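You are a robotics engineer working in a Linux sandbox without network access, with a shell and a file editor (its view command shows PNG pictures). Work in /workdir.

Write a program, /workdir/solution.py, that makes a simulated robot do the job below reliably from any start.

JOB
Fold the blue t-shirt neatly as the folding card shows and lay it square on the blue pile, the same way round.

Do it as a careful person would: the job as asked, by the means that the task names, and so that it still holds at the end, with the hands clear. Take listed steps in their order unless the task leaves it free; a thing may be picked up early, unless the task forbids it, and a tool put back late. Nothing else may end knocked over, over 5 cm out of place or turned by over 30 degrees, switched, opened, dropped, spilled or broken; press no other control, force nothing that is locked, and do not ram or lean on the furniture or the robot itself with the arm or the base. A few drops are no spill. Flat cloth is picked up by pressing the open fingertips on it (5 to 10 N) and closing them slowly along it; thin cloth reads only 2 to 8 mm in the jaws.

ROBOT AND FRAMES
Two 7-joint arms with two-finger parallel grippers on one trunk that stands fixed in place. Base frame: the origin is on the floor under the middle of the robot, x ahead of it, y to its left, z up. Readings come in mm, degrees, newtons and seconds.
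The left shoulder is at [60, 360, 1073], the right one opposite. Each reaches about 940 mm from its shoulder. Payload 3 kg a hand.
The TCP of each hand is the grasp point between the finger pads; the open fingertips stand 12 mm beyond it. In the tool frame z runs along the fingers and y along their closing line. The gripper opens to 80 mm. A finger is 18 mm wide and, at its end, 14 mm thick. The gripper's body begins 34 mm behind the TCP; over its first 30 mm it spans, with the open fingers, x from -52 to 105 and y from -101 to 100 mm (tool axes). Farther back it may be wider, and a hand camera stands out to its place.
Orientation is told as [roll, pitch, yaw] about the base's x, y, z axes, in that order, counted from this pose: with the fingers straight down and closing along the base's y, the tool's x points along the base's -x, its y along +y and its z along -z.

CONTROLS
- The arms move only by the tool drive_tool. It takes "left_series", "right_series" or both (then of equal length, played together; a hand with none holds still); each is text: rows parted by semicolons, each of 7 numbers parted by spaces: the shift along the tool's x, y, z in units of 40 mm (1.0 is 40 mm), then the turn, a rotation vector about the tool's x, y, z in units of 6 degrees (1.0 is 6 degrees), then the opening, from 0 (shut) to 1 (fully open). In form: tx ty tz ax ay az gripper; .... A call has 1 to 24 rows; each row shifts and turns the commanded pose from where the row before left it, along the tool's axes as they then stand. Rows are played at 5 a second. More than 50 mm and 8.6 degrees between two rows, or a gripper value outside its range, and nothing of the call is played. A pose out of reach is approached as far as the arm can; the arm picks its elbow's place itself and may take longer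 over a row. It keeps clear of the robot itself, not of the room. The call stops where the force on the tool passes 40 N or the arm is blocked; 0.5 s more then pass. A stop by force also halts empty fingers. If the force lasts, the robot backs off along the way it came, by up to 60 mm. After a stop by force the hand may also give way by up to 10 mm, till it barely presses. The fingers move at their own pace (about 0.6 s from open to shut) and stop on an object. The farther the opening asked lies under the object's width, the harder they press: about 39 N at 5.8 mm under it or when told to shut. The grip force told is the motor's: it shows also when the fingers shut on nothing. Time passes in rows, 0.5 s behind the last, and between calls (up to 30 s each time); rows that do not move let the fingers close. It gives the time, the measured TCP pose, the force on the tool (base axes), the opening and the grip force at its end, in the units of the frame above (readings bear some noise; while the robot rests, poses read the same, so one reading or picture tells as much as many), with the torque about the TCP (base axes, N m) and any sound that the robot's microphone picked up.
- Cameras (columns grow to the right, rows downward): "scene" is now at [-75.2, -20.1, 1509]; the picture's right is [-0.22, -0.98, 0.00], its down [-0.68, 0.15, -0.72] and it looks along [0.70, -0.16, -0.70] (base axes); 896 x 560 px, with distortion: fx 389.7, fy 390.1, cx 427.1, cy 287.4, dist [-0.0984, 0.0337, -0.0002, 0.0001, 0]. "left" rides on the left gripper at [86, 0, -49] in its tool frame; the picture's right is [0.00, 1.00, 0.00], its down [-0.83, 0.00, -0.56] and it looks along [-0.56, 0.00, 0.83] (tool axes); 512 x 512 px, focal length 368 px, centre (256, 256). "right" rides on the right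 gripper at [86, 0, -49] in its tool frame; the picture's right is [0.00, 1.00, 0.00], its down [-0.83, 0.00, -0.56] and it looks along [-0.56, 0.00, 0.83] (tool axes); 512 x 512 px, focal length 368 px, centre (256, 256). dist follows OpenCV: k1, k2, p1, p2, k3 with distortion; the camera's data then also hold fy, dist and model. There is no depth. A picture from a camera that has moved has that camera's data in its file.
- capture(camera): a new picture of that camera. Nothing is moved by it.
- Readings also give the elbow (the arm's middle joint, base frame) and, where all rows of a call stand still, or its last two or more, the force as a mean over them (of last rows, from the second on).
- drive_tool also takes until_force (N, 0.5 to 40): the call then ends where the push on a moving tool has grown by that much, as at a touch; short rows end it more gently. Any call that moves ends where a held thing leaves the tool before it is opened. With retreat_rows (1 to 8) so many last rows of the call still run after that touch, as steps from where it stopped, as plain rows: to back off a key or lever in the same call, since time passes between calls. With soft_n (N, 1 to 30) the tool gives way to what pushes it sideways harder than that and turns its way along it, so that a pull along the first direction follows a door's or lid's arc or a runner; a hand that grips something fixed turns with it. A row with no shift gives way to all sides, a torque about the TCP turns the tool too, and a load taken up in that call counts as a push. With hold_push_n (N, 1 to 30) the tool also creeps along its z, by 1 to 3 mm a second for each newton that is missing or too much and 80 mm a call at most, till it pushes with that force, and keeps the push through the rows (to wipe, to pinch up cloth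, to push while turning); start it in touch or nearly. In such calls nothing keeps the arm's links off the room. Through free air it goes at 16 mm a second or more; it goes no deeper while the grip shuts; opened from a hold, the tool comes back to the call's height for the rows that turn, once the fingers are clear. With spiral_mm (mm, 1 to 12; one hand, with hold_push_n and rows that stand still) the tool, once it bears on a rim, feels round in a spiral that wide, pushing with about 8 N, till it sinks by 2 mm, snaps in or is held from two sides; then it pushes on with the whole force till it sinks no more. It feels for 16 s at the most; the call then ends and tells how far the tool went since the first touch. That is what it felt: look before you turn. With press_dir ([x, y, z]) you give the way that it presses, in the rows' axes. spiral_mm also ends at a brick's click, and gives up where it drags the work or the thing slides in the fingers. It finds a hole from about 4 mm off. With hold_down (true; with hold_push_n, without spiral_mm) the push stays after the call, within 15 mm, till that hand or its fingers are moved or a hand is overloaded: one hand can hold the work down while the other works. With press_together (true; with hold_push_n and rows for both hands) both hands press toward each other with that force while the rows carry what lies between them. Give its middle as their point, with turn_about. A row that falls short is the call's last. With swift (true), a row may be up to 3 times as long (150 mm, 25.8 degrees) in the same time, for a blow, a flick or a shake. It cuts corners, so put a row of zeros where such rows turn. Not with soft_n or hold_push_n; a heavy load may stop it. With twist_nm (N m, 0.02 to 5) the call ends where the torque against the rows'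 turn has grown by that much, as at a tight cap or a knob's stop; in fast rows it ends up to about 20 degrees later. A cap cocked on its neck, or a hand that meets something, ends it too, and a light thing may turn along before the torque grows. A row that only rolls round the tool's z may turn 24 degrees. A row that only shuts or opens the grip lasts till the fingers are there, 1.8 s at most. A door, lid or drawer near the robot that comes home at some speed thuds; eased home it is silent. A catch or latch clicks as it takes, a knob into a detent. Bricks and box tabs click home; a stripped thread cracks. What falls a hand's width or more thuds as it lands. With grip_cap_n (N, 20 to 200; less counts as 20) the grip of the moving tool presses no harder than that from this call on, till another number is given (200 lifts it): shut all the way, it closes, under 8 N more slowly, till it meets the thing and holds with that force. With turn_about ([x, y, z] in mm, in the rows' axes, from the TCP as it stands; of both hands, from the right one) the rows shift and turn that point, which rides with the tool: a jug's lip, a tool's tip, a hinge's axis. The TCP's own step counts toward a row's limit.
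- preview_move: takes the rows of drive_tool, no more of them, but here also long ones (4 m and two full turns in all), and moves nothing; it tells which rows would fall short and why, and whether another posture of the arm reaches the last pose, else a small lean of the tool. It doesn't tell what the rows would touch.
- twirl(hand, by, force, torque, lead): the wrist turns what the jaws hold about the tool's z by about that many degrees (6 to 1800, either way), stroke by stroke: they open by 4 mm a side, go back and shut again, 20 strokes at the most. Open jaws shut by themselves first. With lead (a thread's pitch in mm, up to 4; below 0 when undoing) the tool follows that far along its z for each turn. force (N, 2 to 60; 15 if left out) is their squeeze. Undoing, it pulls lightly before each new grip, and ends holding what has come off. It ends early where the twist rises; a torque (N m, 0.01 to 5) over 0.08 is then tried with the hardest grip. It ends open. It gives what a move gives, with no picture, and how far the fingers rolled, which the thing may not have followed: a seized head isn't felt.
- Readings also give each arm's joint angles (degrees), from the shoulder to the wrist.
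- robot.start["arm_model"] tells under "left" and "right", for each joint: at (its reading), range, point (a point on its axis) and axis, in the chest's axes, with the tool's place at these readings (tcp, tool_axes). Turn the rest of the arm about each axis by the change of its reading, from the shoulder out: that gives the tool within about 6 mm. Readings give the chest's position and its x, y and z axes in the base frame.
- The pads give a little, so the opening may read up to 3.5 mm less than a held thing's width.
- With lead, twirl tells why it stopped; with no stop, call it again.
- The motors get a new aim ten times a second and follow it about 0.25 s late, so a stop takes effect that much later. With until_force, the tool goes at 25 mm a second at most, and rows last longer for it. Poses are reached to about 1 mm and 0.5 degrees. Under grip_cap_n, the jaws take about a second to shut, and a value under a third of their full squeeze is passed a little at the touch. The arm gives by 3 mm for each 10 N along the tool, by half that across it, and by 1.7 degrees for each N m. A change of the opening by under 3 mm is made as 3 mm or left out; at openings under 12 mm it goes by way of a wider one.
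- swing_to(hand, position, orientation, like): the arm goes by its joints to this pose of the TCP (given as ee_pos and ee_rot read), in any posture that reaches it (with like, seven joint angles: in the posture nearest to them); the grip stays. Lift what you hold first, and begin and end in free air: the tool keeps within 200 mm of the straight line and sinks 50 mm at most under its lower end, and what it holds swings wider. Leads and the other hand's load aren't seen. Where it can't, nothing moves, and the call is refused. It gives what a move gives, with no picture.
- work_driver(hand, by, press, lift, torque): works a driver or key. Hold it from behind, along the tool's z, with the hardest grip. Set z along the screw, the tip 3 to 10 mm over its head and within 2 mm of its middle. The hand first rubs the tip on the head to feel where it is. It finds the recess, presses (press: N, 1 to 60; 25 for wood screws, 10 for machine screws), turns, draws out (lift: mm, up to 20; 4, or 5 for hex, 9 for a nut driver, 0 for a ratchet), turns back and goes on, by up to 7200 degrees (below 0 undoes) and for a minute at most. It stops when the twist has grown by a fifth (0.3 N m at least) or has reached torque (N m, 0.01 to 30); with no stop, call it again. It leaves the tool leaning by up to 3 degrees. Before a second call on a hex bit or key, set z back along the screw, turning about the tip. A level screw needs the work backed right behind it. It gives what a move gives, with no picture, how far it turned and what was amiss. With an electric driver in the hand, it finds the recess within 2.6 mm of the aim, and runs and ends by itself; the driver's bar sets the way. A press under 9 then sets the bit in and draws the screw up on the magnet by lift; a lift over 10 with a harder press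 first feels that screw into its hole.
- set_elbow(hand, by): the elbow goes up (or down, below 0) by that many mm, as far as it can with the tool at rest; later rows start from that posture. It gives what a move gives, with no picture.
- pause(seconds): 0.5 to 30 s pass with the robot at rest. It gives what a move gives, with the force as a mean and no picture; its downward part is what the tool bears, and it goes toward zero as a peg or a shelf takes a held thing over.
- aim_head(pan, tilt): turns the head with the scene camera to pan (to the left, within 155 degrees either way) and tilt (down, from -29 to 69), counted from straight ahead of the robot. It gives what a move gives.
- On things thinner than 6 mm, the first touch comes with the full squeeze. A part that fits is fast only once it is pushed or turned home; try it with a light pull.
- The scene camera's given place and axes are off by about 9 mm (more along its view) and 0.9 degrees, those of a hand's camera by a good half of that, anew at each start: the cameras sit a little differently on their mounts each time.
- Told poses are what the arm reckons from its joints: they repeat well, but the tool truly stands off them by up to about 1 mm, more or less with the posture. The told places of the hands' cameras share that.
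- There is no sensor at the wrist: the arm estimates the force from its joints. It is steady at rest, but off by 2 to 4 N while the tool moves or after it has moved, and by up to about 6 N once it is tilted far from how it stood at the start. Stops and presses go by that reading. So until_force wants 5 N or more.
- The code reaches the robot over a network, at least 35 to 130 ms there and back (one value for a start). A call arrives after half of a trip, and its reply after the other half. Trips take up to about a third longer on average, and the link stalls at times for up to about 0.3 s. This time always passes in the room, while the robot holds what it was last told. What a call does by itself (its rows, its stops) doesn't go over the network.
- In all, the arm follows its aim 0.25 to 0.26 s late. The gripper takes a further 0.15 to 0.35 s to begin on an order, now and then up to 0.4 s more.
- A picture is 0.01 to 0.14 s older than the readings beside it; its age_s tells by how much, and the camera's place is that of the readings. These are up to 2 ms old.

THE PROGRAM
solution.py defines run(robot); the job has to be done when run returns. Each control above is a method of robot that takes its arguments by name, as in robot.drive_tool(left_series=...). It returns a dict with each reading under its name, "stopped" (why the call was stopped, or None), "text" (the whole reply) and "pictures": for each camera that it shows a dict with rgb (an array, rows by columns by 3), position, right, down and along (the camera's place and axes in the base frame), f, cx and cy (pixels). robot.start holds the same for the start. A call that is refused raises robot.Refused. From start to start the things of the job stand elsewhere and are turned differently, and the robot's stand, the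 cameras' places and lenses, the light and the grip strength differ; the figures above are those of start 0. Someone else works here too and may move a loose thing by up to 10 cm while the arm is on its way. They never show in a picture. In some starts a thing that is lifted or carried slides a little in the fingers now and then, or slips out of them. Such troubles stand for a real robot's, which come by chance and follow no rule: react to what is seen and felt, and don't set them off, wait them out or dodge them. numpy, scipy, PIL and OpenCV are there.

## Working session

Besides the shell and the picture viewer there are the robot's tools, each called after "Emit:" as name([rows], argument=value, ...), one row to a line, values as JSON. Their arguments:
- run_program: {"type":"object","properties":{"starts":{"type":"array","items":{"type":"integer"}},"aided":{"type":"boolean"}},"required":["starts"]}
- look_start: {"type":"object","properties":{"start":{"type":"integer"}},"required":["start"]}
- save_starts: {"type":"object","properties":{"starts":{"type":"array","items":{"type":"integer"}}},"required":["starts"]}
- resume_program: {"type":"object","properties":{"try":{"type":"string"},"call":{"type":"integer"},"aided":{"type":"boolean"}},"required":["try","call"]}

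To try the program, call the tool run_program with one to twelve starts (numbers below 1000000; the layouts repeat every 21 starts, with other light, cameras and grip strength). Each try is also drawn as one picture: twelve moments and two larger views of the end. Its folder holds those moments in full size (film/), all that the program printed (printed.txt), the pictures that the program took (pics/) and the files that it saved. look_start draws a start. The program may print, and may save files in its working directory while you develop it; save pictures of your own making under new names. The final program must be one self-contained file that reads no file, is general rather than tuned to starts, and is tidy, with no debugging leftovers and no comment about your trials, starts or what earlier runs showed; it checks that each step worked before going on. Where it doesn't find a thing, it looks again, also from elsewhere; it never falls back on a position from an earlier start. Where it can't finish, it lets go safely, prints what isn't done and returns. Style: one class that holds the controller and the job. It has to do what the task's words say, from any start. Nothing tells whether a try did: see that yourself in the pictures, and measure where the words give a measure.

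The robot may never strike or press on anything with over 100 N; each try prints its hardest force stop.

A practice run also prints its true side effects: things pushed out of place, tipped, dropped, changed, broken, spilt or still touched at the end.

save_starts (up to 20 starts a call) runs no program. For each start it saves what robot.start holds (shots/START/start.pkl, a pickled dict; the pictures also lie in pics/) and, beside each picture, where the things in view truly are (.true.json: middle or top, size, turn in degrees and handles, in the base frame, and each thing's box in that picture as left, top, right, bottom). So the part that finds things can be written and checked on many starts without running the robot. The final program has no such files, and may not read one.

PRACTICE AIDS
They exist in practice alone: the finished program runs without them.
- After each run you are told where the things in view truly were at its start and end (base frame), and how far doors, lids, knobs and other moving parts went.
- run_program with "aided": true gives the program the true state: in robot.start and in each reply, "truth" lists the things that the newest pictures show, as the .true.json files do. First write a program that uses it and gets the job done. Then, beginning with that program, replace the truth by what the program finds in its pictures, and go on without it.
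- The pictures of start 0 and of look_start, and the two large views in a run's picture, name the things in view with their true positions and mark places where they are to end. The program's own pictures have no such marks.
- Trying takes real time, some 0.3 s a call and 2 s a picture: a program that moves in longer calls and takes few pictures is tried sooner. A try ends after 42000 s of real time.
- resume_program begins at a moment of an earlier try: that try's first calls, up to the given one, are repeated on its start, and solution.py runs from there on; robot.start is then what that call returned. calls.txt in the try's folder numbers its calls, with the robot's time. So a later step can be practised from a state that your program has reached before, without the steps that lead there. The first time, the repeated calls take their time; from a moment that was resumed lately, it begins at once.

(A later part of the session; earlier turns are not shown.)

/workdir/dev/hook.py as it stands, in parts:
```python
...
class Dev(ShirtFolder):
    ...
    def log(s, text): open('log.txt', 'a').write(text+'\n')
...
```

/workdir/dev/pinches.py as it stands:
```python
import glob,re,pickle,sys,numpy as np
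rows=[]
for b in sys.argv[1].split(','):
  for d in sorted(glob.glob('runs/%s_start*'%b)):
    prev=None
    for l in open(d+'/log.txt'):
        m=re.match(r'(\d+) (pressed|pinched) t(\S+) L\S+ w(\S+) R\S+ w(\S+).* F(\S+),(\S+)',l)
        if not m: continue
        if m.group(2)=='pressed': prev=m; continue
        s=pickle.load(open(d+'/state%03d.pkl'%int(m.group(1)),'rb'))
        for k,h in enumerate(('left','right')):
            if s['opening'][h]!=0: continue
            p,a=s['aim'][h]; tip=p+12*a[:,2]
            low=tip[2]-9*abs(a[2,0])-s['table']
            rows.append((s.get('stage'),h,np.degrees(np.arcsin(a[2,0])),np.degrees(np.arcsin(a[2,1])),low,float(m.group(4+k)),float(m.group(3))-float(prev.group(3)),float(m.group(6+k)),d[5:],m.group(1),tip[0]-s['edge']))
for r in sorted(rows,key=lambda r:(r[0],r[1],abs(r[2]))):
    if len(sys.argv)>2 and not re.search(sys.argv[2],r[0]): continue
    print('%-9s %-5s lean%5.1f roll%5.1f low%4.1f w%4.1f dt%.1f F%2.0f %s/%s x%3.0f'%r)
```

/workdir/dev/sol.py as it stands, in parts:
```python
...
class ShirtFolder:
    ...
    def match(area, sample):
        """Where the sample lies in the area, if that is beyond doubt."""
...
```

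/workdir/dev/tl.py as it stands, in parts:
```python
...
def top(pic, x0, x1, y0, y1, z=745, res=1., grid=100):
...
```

View /workdir/pics/a.jpg

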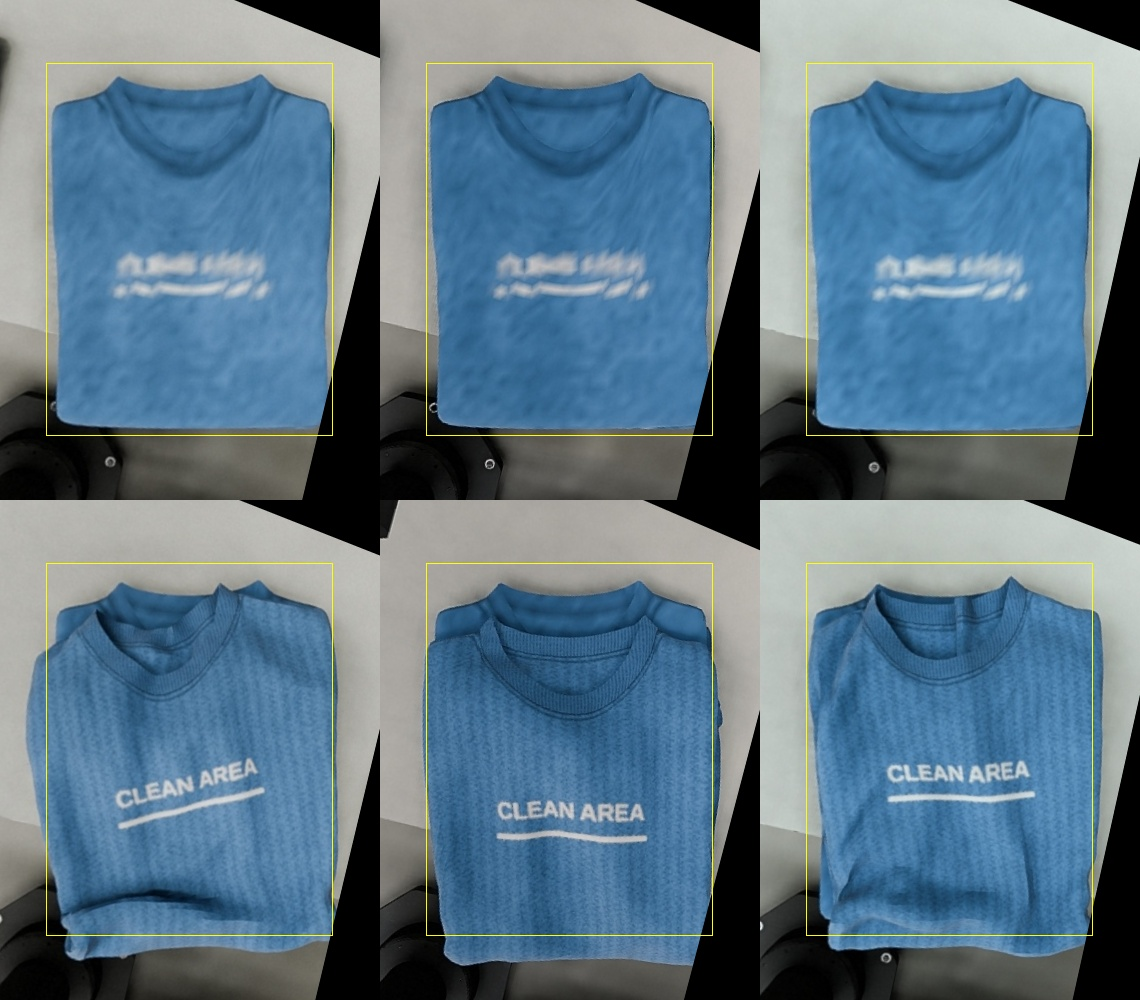

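```bash
cd /workdir; ls runs/030_start13/v/*.jpg | xargs -n1 basename | tr '\n' ' '; cat dev/s.py; python dev/pinches.py 030; python dev/s.py 030 "final_right@1" 4 420
```

```text
002_survey_scene.jpg 004_calibrate_left.jpg 005_calibrate_right.jpg 007_calibrate_left.jpg 008_calibrate_right.jpg 010_calibrate_left.jpg 011_calibrate_right.jpg 013_calibrate_left.jpg 014_calibrate_right.jpg 016_calibrate_left.jpg 017_calibrate_right.jpg 019_findfrontedge_left.jpg 020_findfrontedge_right.jpg 025_takeside_left.jpg 026_takeside_right.jpg 028_over_left.jpg 029_over_right.jpg 032_pinched_left.jpg 033_pinched_right.jpg 040_foldfarside_left.jpg 041_foldfarside_right.jpg 045_pinched_left.jpg 046_pinched_right.jpg 054_foldhem_left.jpg 055_foldhem_right.jpg 060_pinched_right.jpg 065_pinched_left.jpg 067_lifted_scene.jpg 074_fetchpile_right.jpg 076_fetchpile_right.jpg 083_fetchpile_right.jpg 085_fetchpile_right.jpg 087_layonpile_left.jpg 088_layonpile_right.jpg 093_pinched_right.jpg 098_pinched_left.jpg 100_lifted_scene.jpg 102_carried_scene.jpg 108_returnpile_right.jpg 110_returnpile_right.jpg 116_returnpile_right.jpg 118_returnpile_right.jpg 120_final_right.jpg 122_final_right.jpg """s.py runglob pattern[,pattern] [cols] [H] [x0,x1,y0,y1,z]: sheet of my saved pictures (v/*.jpg)"""
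import sys; sys.path.insert(0,'/workdir/dev')
from tl import *
def loadv(f):
    p=pickle.load(open(f[:-4]+'.cam','rb')); p['rgb']=cv2.imread(f[:-4]+'.jpg')[...,::-1].copy()
    h,w=p['rgb'].shape[:2]; p['free']=np.unpackbits(p['free'])[:h*w].reshape(h,w); return p
def runs(a):
    return sorted(sum([glob.glob('/workdir/runs/'+b+'*' if '_' not in b else '/workdir/runs/'+b) for b in a.split(',')],[]),key=lambda d:(d.split('/')[-1][:3],int(d.split('start')[-1].split('_')[0])))
def mosaic(ps,box,H):
    res=(box[1]-box[0])/H; xs=np.arange(box[1],box[0],-res); ys=np.arange(box[3],box[2],-res)
    X,Y=np.meshgrid(xs,ys,indexing='ij'); P=np.stack([X,Y,np.full_like(X,box[4])],-1)
    best=np.zeros(X.shape); out=np.zeros(X.shape+(3,),np.uint8)
    for p in ps:
        uv=project(p,P).astype(np.float32); r=p['position']-P; st=r[...,2]/np.linalg.norm(r,axis=-1)*cv2.remap(p['free'],uv,None,cv2.INTER_NEAREST)
        im=top(p,*box,res=res); im=cv2.convertScaleAbs(im,alpha=150/np.percentile(p['rgb'],80)); out[st>best]=im[st>best]; best=np.maximum(best,st)
    return out
if __name__=='__main__':
    a=sys.argv[1:]+[None]*5; H=int(a[3] or 300); ims=[]
    for d in runs(a[0]):
        for pat in a[1].split(','):
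            join='+' in pat; pat=pat.replace('+',''); idx=None
            if '@' in pat: pat,idx=pat.split('@')
            fs=sorted(glob.glob(d+'/v/*'+pat+'*.jpg'))
            groups=[fs[i:i+2] for i in range(0,len(fs),2)] if join else [[f] for f in fs]
            if idx is not None: groups=groups[int(idx):][:1]
            if not groups: ims.append(np.zeros((9,9,3),np.uint8))
            for g in groups:
                f=g[0]
                if a[4]: im=mosaic([loadv(f) for f in g],[float(v) for v in a[4].split(',')],H)
                else:
                    im=cv2.imread(f); c=[int(v) for v in os.environ.get('C','30,480,150,780').split(',')]
                    im=im[c[0]:c[1],c[2]:c[3]] if 'scene' in f else im[::-1,::-1]
                    im=cv2.convertScaleAbs(cv2.resize(im,None,fx=H/im.shape[0],fy=H/im.shape[0],interpolation=cv2.INTER_AREA),alpha=1.2)
                cv2.putText(im,d.split('start')[-1]+' '+os.path.basename(f)[:-4],(3,H-6),0,.45,(0,255,255),1); ims.append(im)
    sheet(ims,min(int(a[2] or 4),len(ims)),'/workdir/pics/'+os.environ.get('O','a')+'.jpg')
foldfarside left  lean  0.0 roll  0.0 low 5.2 w 4.2 dt1.4 F 6 030_start21/46 x 41
foldfarside left  lean -0.0 roll  0.5 low 4.6 w 4.1 dt1.6 F 6 030_start12/46 x 92
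foldfarside left  lean  0.1 roll  0.1 low 4.3 w 4.1 dt2.4 F 6 030_start17/47 x 41
foldfarside left  lean -0.1 roll  0.3 low 5.3 w 4.5 dt1.8 F 6 030_start19/46 x 40
foldfarside left  lean  0.1 roll  0.2 low 4.7 w 4.1 dt1.6 F 6 030_start22/46 x 49
foldfarside left  lean -0.1 roll  0.1 low 5.1 w 4.7 dt1.7 F 5 030_start23/46 x 88
foldfarside left  lean  0.2 roll  0.4 low 4.1 w 4.3 dt1.6 F 6 030_start20/46 x102
foldfarside left  lean -0.2 roll  0.5 low 4.2 w 4.5 dt2.0 F 6 030_start14/47 x 37
foldfarside left  lean -0.2 roll  0.3 low 5.1 w 3.6 dt1.6 F 5 030_start15/46 x 96
foldfarside left  lean -0.2 roll  0.1 low 4.3 w 3.7 dt1.5 F 6 030_start16/46 x 33
foldfarside left  lean -0.3 roll  0.3 low 4.8 w 3.8 dt1.6 F 5 030_start18/47 x 91
foldfarside left  lean  0.4 roll  0.2 low 4.1 w 4.2 dt1.6 F 7 030_start13/46 x 41
foldfarside right lean  0.0 roll -0.6 low 4.1 w 4.1 dt1.6 F 5 030_start12/46 x103
foldfarside right lean  0.0 roll -0.2 low 3.1 w 3.9 dt1.6 F 6 030_start13/46 x 53
foldfarside right lean  0.0 roll -0.2 low 3.4 w 3.6 dt1.6 F 7 030_start15/46 x102
foldfarside right lean  0.0 roll -0.4 low 3.3 w 3.8 dt1.4 F 5 030_start21/46 x 50
foldfarside right lean -0.1 roll -0.1 low 5.1 w 3.8 dt1.8 F 4 030_start19/46 x 57
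foldfarside right lean -0.1 roll -0.2 low 3.6 w 3.0 dt2.4 F 5 030_start17/47 x 36
foldfarside right lean -0.1 roll -0.1 low 4.0 w 4.0 dt1.7 F 5 030_start23/46 x112
foldfarside right lean -0.2 roll -0.2 low 4.9 w 4.3 dt1.6 F 5 030_start18/47 x 95
foldfarside right lean -0.3 roll -0.1 low 4.1 w 3.9 dt1.6 F 7 030_start22/46 x 47
foldfarside right lean -0.3 roll -0.2 low 3.2 w 3.5 dt2.0 F 5 030_start14/47 x 49
foldfarside right lean -0.3 roll -0.4 low 3.6 w 5.1 dt1.6 F 6 030_start20/46 x105
foldfarside right lean -0.4 roll  0.1 low 3.3 w 3.6 dt1.5 F 5 030_start16/46 x 45
foldhem   left  lean -0.1 roll -0.1 low 4.5 w 8.9 dt7.6 F 8 030_start18/65 x243
foldhem   left  lean -0.1 roll  0.1 low 4.4 w 8.5 dt8.0 F 8 030_start12/65 x243
foldhem   left  lean  0.2 roll -0.1 low 4.6 w 6.6 dt3.7 F 8 030_start20/64 x254
foldhem   left  lean  0.2 roll  0.0 low 4.7 w 8.1 dt7.9 F 8 030_start17/65 x217
foldhem   left  lean  0.2 roll  0.1 low 4.8 w 8.0 dt8.2 F 8 030_start15/65 x252
foldhem   left  lean  0.3 roll  0.0 low 4.5 w 6.5 dt2.9 F 8 030_start23/65 x242
foldhem   left  lean  5.0 roll  0.3 low 4.5 w 8.3 dt7.2 F 8 030_start21/64 x233
foldhem   left  lean  6.4 roll  0.1 low 3.9 w 7.5 dt7.9 F 8 030_start19/65 x237
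foldhem   left  lean  8.1 roll -0.1 low 4.2 w 8.7 dt8.1 F 8 030_start16/65 x243
foldhem   left  lean  8.3 roll  0.3 low 4.2 w 8.4 dt3.1 F 8 030_start13/65 x238
foldhem   left  lean  8.3 roll  0.4 low 4.0 w 9.1 dt3.4 F 7 030_start14/72 x241
foldhem   left  lean  9.2 roll  0.2 low 3.8 w 6.2 dt1.9 F 8 030_start22/65 x243
foldhem   left  lean  9.3 roll  0.2 low 4.0 w 8.7 dt8.3 F 8 030_start22/72 x243
foldhem   right lean -8.3 roll  0.2 low 5.3 w 7.0 dt7.8 F 8 030_start18/60 x 64
foldhem   right lean -8.6 roll  0.1 low 3.6 w 8.2 dt8.1 F 7 030_start20/59 x 62
foldhem   right lean -9.4 roll  0.3 low 3.7 w 8.6 dt7.8 F 8 030_start23/60 x 75
foldhem   right lean-16.7 roll  0.3 low 4.2 w 6.6 dt2.9 F 7 030_start12/60 x 66
foldhem   right lean-18.3 roll -0.1 low 4.1 w 8.0 dt7.5 F 8 030_start15/60 x 80
foldhem   right lean-18.9 roll  0.3 low 4.2 w 7.9 dt8.0 F 8 030_start22/60 x 68
foldhem   right lean-20.3 roll  0.5 low 2.9 w 7.8 dt7.0 F 8 030_start21/59 x 75
foldhem   right lean-21.7 roll  0.3 low 4.1 w 7.5 dt7.9 F 8 030_start19/60 x 79
foldhem   right lean-22.3 roll  0.0 low10.0 w 7.4 dt3.7 F 0 030_start20/64 x 61
foldhem   right lean-22.3 roll -0.0 low10.0 w 6.4 dt8.0 F 1 030_start12/65 x 64
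foldhem   right lean-22.3 roll  0.0 low10.0 w 6.7 dt7.6 F 2 030_start18/65 x 63
foldhem   right lean-23.2 roll  0.0 low10.0 w 8.3 dt2.9 F 1 030_start23/65 x 74
foldhem   right lean-24.5 roll  0.0 low10.0 w 7.6 dt8.2 F 2 030_start15/65 x 79
foldhem   right lean-26.2 roll  0.4 low 4.4 w16.3 dt3.7 F 2 030_start16/60 x 66
foldhem   right lean-27.3 roll  0.3 low 4.1 w 6.0 dt4.2 F 8 030_start14/60 x 69
foldhem   right lean-27.4 roll  0.3 low 3.8 w 8.2 dt7.6 F 9 030_start14/67 x 69
foldhem   right lean-28.2 roll  0.2 low 3.2 w 7.1 dt3.2 F10 030_start13/60 x 74
foldhem   right lean-28.4 roll -0.3 low 4.3 w 6.3 dt3.0 F 9 030_start17/60 x 73
foldhem   right lean-32.0 roll -0.0 low10.0 w 8.3 dt8.1 F-1 030_start16/65 x 63
foldhem   right lean-33.0 roll  0.0 low10.0 w 7.5 dt1.9 F 1 030_start22/65 x 66
foldhem   right lean-33.0 roll  0.0 low10.0 w 7.5 dt8.3 F 1 030_start22/72 x 66
foldhem   right lean-33.2 roll  0.0 low10.0 w 8.1 dt3.4 F 3 030_start14/72 x 66
foldhem   right lean-34.0 roll -0.0 low10.0 w 7.0 dt3.1 F 0 030_start13/65 x 70
foldhem   right lean-34.2 roll  0.0 low10.0 w 7.5 dt7.2 F 0 030_start21/64 x 72
foldhem   right lean-34.4 roll  0.0 low10.0 w 5.9 dt7.9 F 1 030_start17/65 x 73
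foldhem   right lean-35.6 roll  0.0 low10.0 w 7.5 dt7.9 F 2 030_start19/65 x 77
layonpile left  lean  0.0 roll -5.6 low 7.7 w 7.9 dt4.8 F 8 030_start23/98 x244
layonpile left  lean  0.3 roll -6.0 low 5.4 w 8.2 dt2.8 F 9 030_start18/99 x245
layonpile left  lean  0.3 roll -6.0 low 8.2 w10.1 dt4.2 F 8 030_start20/98 x257
layonpile left  lean -0.3 roll -5.9 low 9.1 w 8.4 dt2.6 F 8 030_start12/98 x244
layonpile left  lean  0.5 roll -6.6 low 7.9 w14.6 dt2.9 F 3 030_start15/98 x259
layonpile left  lean  3.1 roll -6.2 low 6.5 w 8.9 dt3.5 F 8 030_start17/108 x227
layonpile left  lean  7.1 roll -6.2 low 8.7 w 8.6 dt4.7 F 8 030_start21/98 x240
layonpile left  lean  8.8 roll -6.0 low 6.9 w11.5 dt4.6 F 7 030_start19/98 x244
layonpile left  lean 10.3 roll -5.6 low 6.3 w11.1 dt3.4 F 8 030_start22/105 x245
layonpile left  lean 11.0 roll -6.3 low 7.0 w11.2 dt2.6 F 9 030_start16/107 x248
layonpile left  lean 12.1 roll -6.2 low 7.4 w12.7 dt4.2 F 7 030_start13/98 x248
layonpile left  lean 14.0 roll -5.8 low 8.2 w 8.7 dt3.9 F11 030_start14/105 x249
layonpile right lean -8.4 roll  6.4 low 6.7 w10.9 dt4.6 F10 030_start20/93 x 66
layonpile right lean -8.6 roll  6.0 low 9.0 w 7.9 dt3.9 F 8 030_start18/94 x 67
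layonpile right lean -9.4 roll  6.0 low 6.8 w 8.5 dt4.4 F 9 030_start23/93 x 77
layonpile right lean-16.6 roll  6.6 low 6.8 w 9.2 dt4.2 F10 030_start12/93 x 70
layonpile right lean-18.3 roll  6.2 low 7.0 w 7.6 dt3.7 F10 030_start15/93 x 79
layonpile right lean-18.6 roll  6.1 low 6.6 w 8.0 dt3.6 F 8 030_start22/100 x 68
layonpile right lean-22.2 roll  6.0 low13.1 w10.5 dt4.2 F 3 030_start20/98 x 64
layonpile right lean-22.2 roll  6.0 low13.1 w 7.4 dt2.8 F 4 030_start18/99 x 65
layonpile right lean-22.2 roll  6.0 low13.1 w 8.3 dt2.6 F 4 030_start12/98 x 66
layonpile right lean-22.5 roll  6.6 low 6.3 w 7.8 dt3.8 F 9 030_start21/93 x 83
layonpile right lean-22.8 roll  6.2 low 6.6 w10.5 dt4.4 F10 030_start19/93 x 84
layonpile right lean-23.3 roll  6.0 low13.1 w 7.7 dt4.8 F 2 030_start23/98 x 75
layonpile right lean-23.9 roll  6.0 low13.1 w 7.0 dt2.9 F 2 030_start15/98 x 77
layonpile right lean-26.9 roll  6.4 low 6.1 w 7.1 dt5.5 F 8 030_start16/102 x 71
layonpile right lean-27.2 roll  6.0 low 7.8 w14.7 dt2.4 F 4 030_start14/100 x 69
layonpile right lean-28.6 roll  6.4 low 6.0 w 8.1 dt3.2 F 9 030_start17/103 x 77
layonpile right lean-29.8 roll  6.2 low 5.3 w 9.1 dt5.1 F10 030_start13/93 x 85
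layonpile right lean-32.5 roll  6.0 low13.1 w 6.8 dt2.6 F 1 030_start16/107 x 66
layonpile right lean-32.7 roll  6.0 low13.1 w 7.8 dt3.4 F 2 030_start22/105 x 65
layonpile right lean-32.7 roll  6.0 low13.1 w 7.6 dt3.9 F 2 030_start14/105 x 65
layonpile right lean-34.5 roll  6.0 low13.1 w 7.8 dt3.5 F 1 030_start17/108 x 74
layonpile right lean-35.7 roll  6.0 low13.1 w 7.8 dt4.2 F 4 030_start13/98 x 78
layonpile right lean-36.0 roll  6.0 low13.1 w 7.4 dt4.7 F 2 030_start21/98 x 80
layonpile right lean-36.3 roll  6.0 low13.1 w 9.8 dt4.6 F 3 030_start19/98 x 81
takeside  left  lean -0.1 roll  0.4 low 6.0 w 3.6 dt5.6 F 6 030_start13/33 x235
takeside  left  lean  0.1 roll -0.0 low 5.8 w 2.8 dt5.6 F 6 030_start14/33 x230
takeside  left  lean  0.1 roll  0.0 low 6.0 w 3.2 dt5.6 F 5 030_start16/33 x235
takeside  left  lean  0.1 roll  0.2 low 5.7 w 3.3 dt5.6 F 7 030_start17/33 x237
takeside  left  lean -0.1 roll  0.3 low 6.2 w 4.1 dt5.7 F 6 030_start23/33 x220
takeside  left  lean -4.8 roll  0.1 low 5.9 w 3.2 dt5.5 F 6 030_start19/33 x250
takeside  left  lean -8.8 roll -0.2 low 5.6 w 3.2 dt5.6 F 6 030_start15/33 x262
takeside  left  lean-15.0 roll  0.5 low 5.4 w 3.5 dt5.6 F 6 030_start20/33 x264
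takeside  left  lean-18.1 roll -0.0 low 5.4 w 2.4 dt5.6 F 7 030_start21/33 x254
takeside  left  lean-21.0 roll -0.2 low 5.2 w 2.6 dt5.6 F 6 030_start22/33 x265
takeside  left  lean-21.1 roll  0.1 low 5.5 w 2.7 dt5.7 F 7 030_start12/33 x285
takeside  left  lean-21.2 roll  0.4 low 6.3 w 2.2 dt5.6 F 6 030_start18/33 x266
takeside  right lean  0.1 roll  0.2 low 2.3 w 2.7 dt5.6 F 6 030_start20/33 x 46
takeside  right lean  0.1 roll  0.1 low 3.1 w 2.9 dt5.7 F 6 030_start12/33 x 90
takeside  right lean  0.1 roll  0.2 low 2.1 w 3.4 dt5.6 F 6 030_start13/33 x 79
takeside  right lean -0.1 roll  0.0 low 2.3 w 2.6 dt5.6 F 6 030_start15/33 x 80
takeside  right lean -0.1 roll  0.3 low 1.7 w 2.9 dt5.6 F 6 030_start21/33 x 75
takeside  right lean -0.2 roll  0.1 low 2.5 w 3.0 dt5.6 F 6 030_start14/33 x 42
takeside  right lean -0.3 roll  0.0 low 3.8 w 2.6 dt5.6 F 6 030_start18/33 x 50
takeside  right lean -0.3 roll -0.3 low 2.7 w 2.1 dt5.6 F 6 030_start22/33 x 69
takeside  right lean -0.4 roll  0.2 low 2.3 w 3.1 dt5.7 F 6 030_start23/33 x 31
takeside  right lean  0.4 roll -0.2 low 2.4 w 3.0 dt5.6 F 7 030_start17/33 x 54
takeside  right lean -0.5 roll  0.0 low 2.0 w 3.1 dt5.6 F 6 030_start16/33 x 88
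takeside  right lean -0.5 roll  0.1 low 2.7 w 3.5 dt5.5 F 6 030_start19/33 x 88
```

View /workdir/pics/a.jpg

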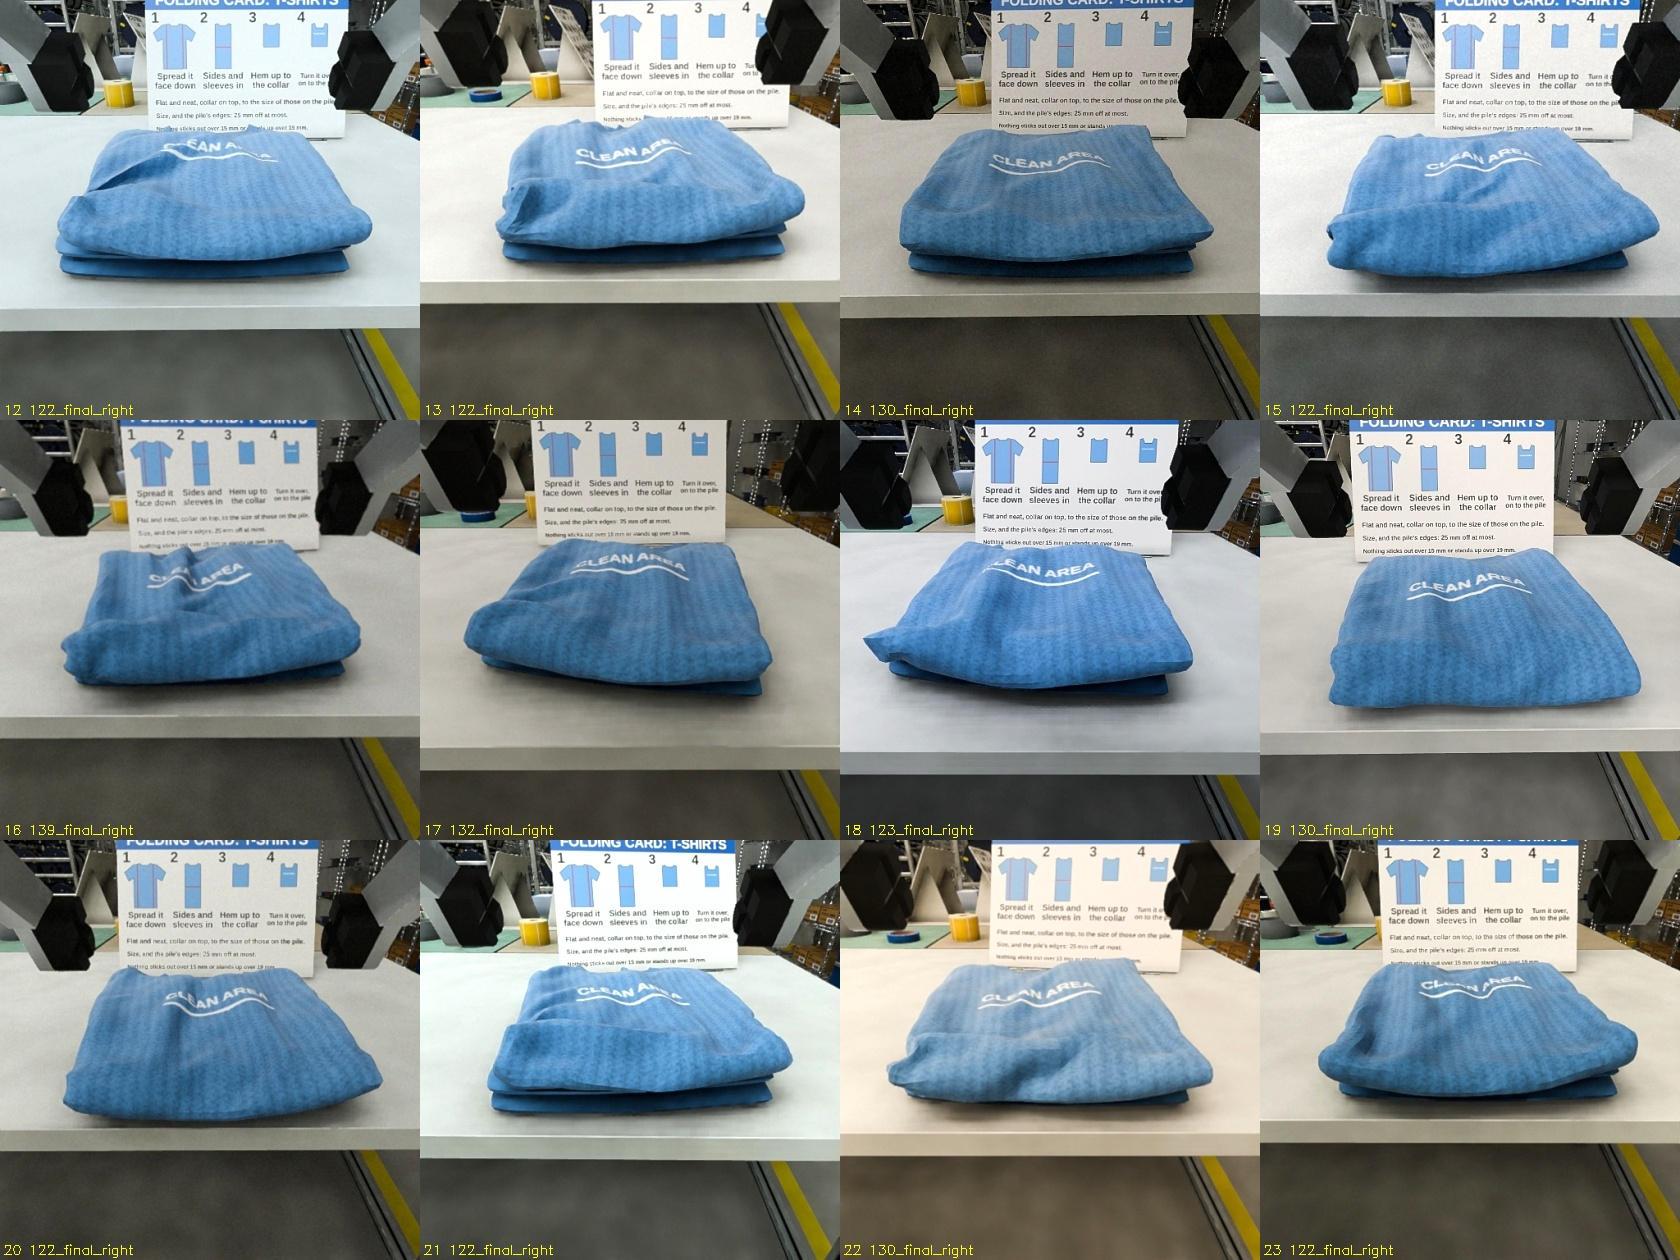

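```bash
cd /workdir; python dev/s.py 030 "layonpile+" 6 330 490,890,-60,400,755; O=b python dev/s.py 030 "pinched_right@-1,pinched_left@-1" 6 280
```

```text
(no output)
```

View /workdir/pics/a.jpg

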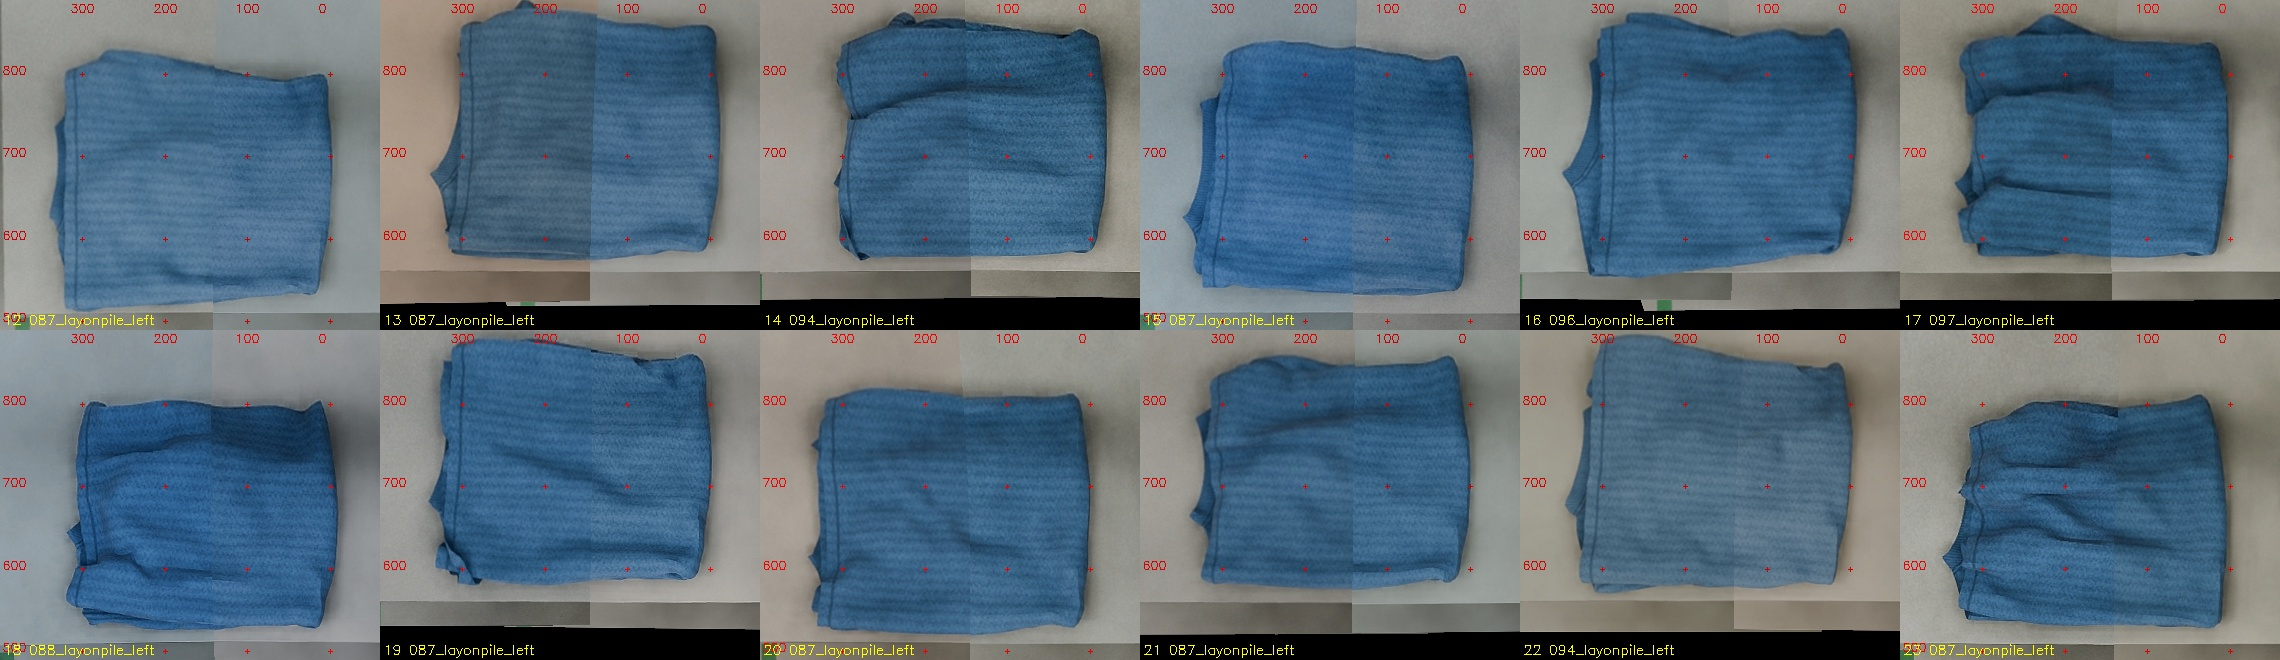

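View /workdir/pics/b.jpg

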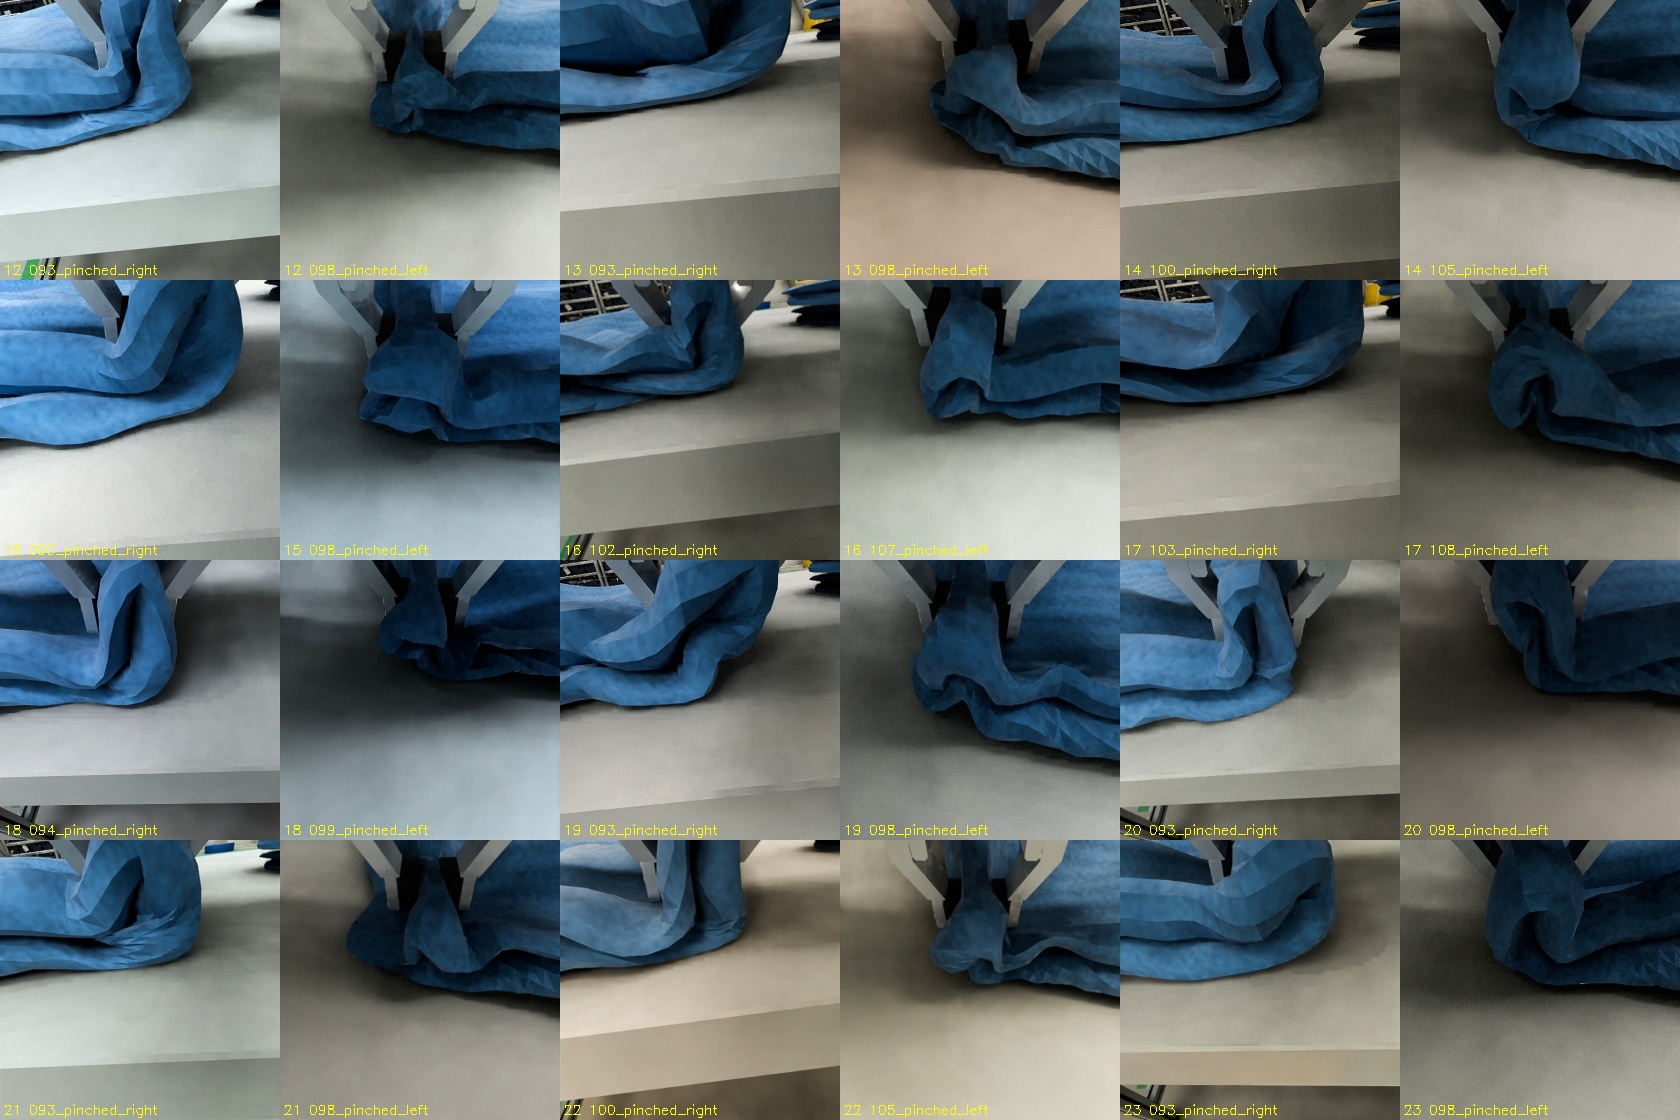

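```bash
cd /workdir; python dev/s.py 030 "foldhem+" 4 260 480,900,-400,400,750; O=b python dev/s.py 030 "foldfarside+" 4 330 480,1040,-420,400,748
```

```text
(no output)
```

View /workdir/pics/a.jpg

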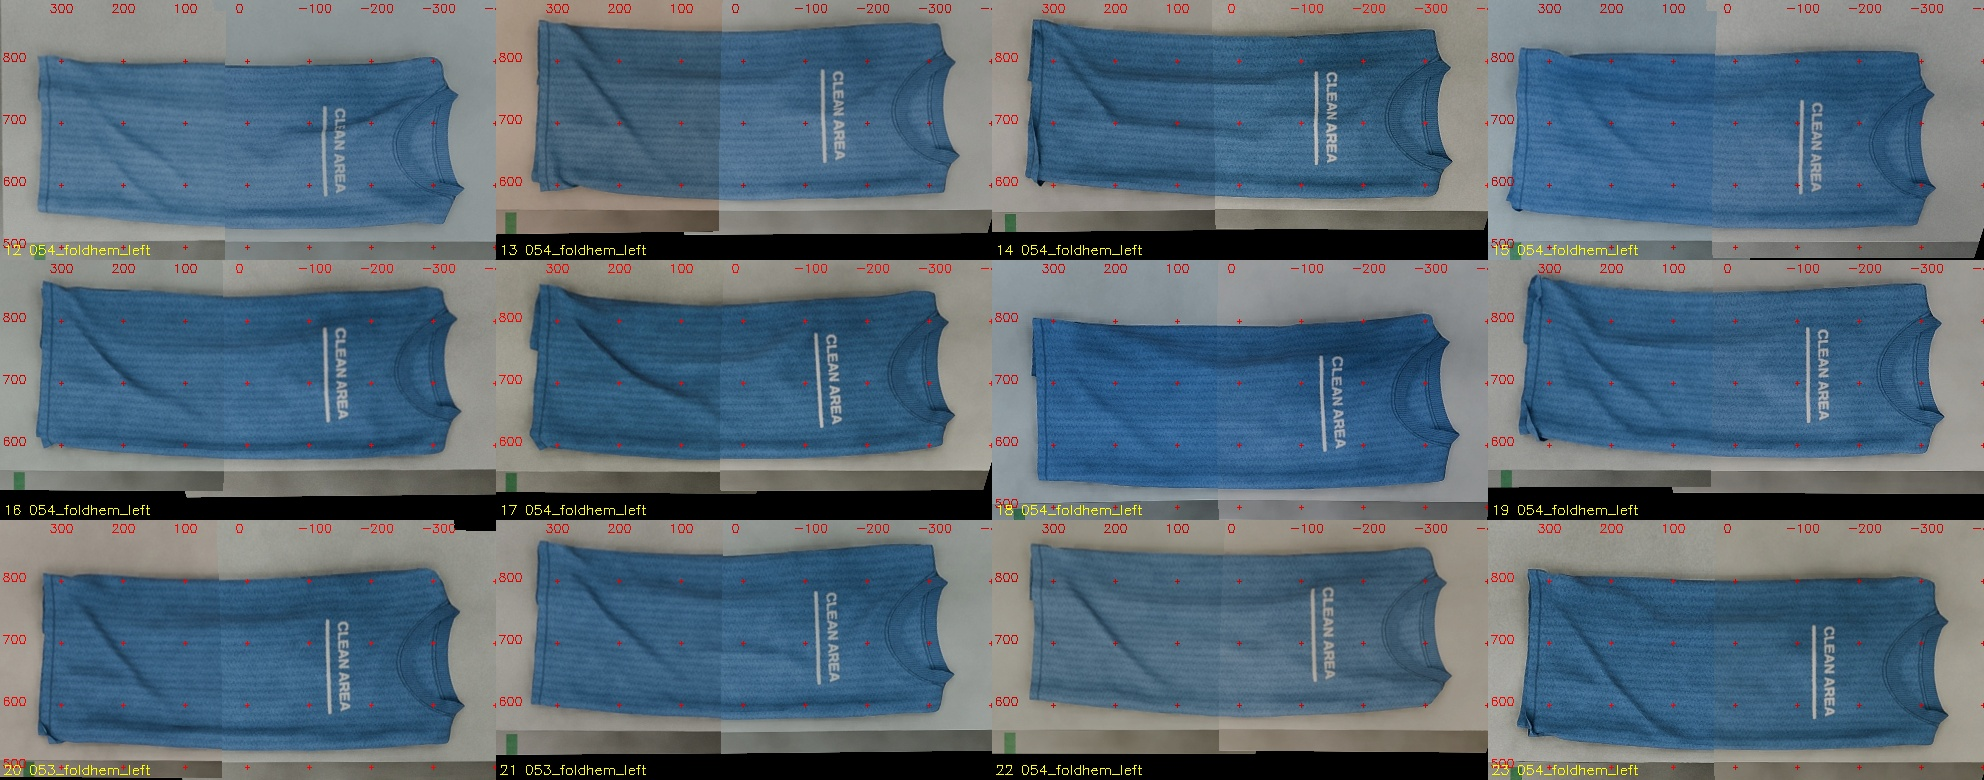

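View /workdir/pics/b.jpg

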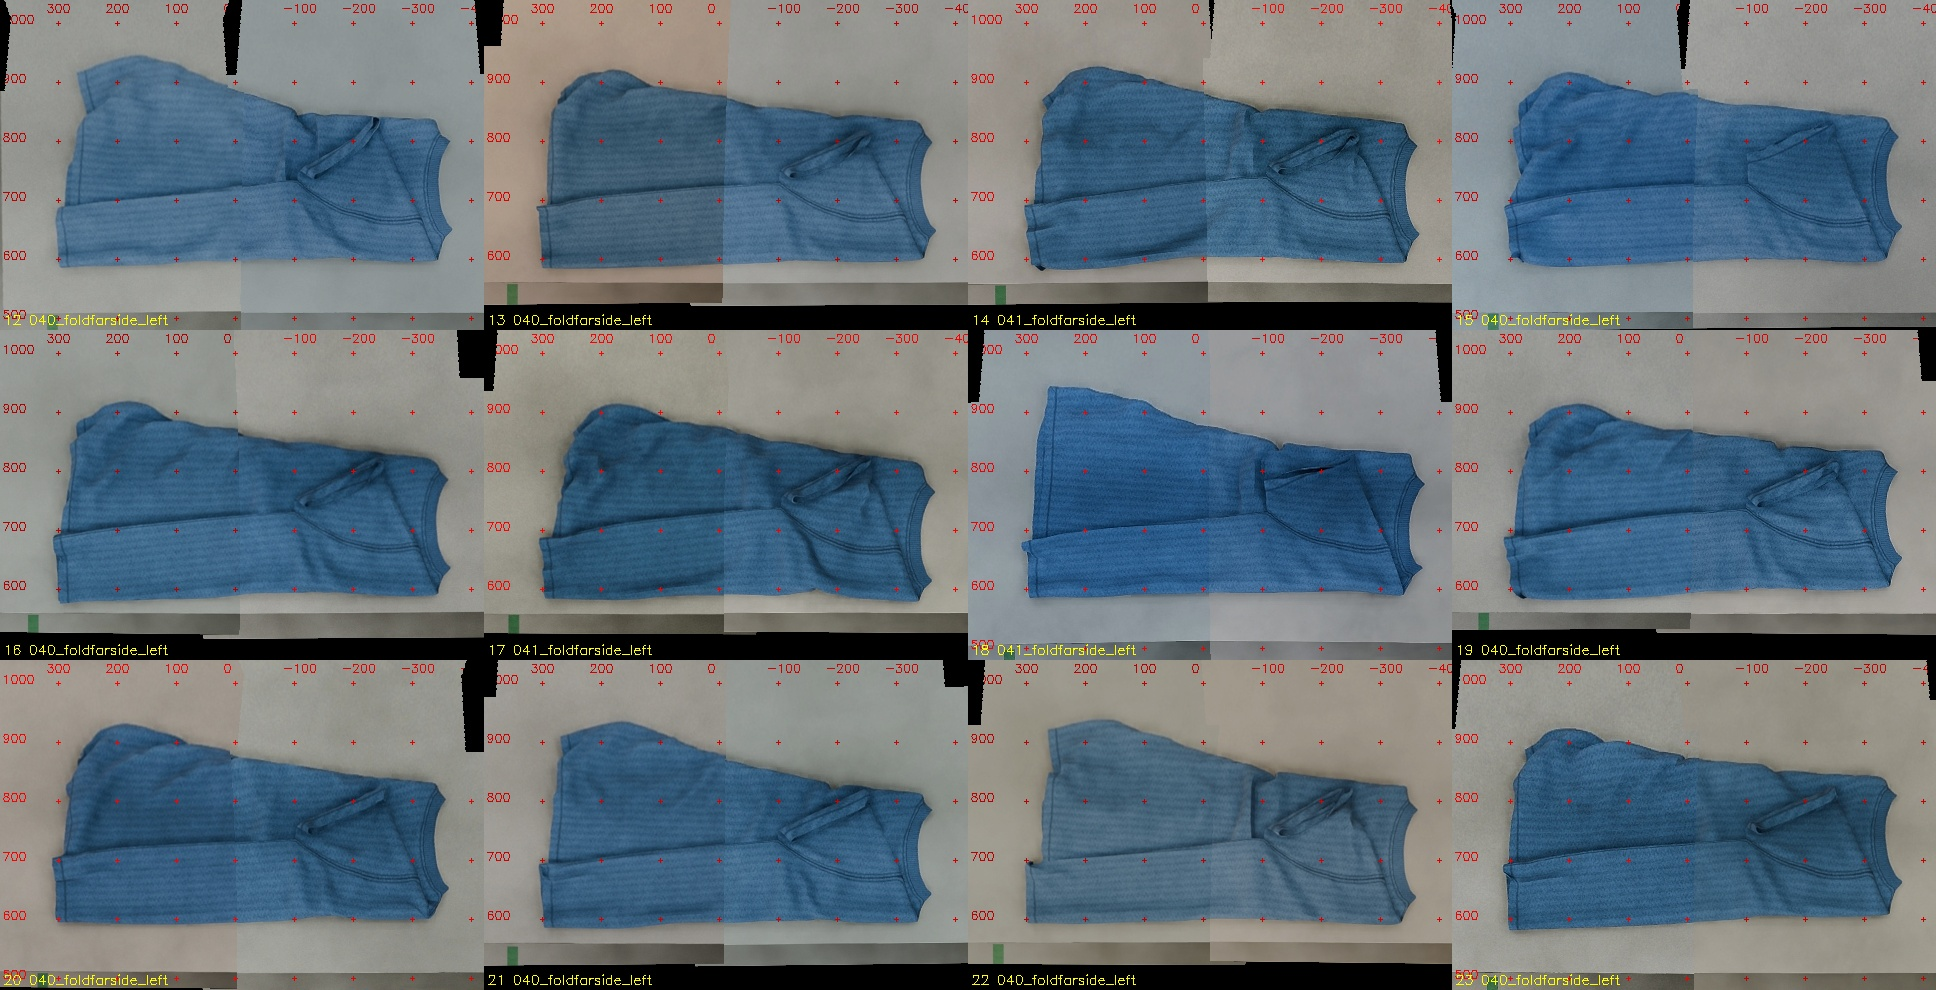

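```bash
cd /workdir; python - <<'E'
import re,glob
for k in range(12,24):
    L=open(f'runs/030_start{k}/log.txt').read().split('\n')
    out=[]
    for l in L:
        m=re.match(r'\d+ (viewed|== lay_on_pile|== final) .* top(\d+)',l)
        if m: out.append((m.group(1)[:8],int(m.group(2))-(739 if m.group(1)=='viewed' else 779)))
    print(k,L[0][L[0].find('inset'):],[o[1] for o in out],[l[:60] for l in L if 'STOP' in l])
E
python dev/s.py 030 "lifted_scene@0" 6 260; O=b python dev/s.py 030 "lifted_scene@1,carried_scene" 6 220
```

```text
12 inset': 42, 'inset2': 42, 'twist': 8, 'near_twist': 6} [40, 29, 39, 45, 45] []
13 inset': 52, 'inset2': 52, 'twist': 8, 'near_twist': 6} [35, 27, 52, 48, 48] []
14 inset': 42, 'inset2': 42, 'twist': 14, 'near_twist': 6} [36, 26, 57, 38, 38] ['   STOP call 99 drive_tool stopped in row 3 (right hand): th']
15 inset': 52, 'inset2': 52, 'twist': 14, 'near_twist': 6} [36, 34, 63, 38, 38] ['   STOP call 97 drive_tool stopped in row 3 (left hand): the']
16 inset': 42, 'inset2': 42, 'twist': 20, 'near_twist': 6} [36, 24, 44, 41, 41] ['   STOP call 59 drive_tool stopped in row 3 (right hand): th', '   STOP call 80 drive_tool stopped in row 5 (right hand): th']
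17 inset': 52, 'inset2': 52, 'twist': 20, 'near_twist': 6} [39, 27, 63, 43, 43] []
18 inset': 42, 'inset2': 42, 'twist': 8, 'near_twist': 14} [35, 35, 64, 43, 43] []
19 inset': 52, 'inset2': 52, 'twist': 8, 'near_twist': 14} [35, 31, 53, 38, 37] []
20 inset': 42, 'inset2': 42, 'twist': 14, 'near_twist': 14} [37, 27, 42, 40, 40] []
21 inset': 52, 'inset2': 52, 'twist': 14, 'near_twist': 14} [32, 27, 48, 48, 47] []
22 inset': 42, 'inset2': 42, 'twist': 20, 'near_twist': 14} [40, 29, 51, 38, 38] []
23 inset': 52, 'inset2': 52, 'twist': 20, 'near_twist': 14} [37, 30, 59, 42, 42] []
```

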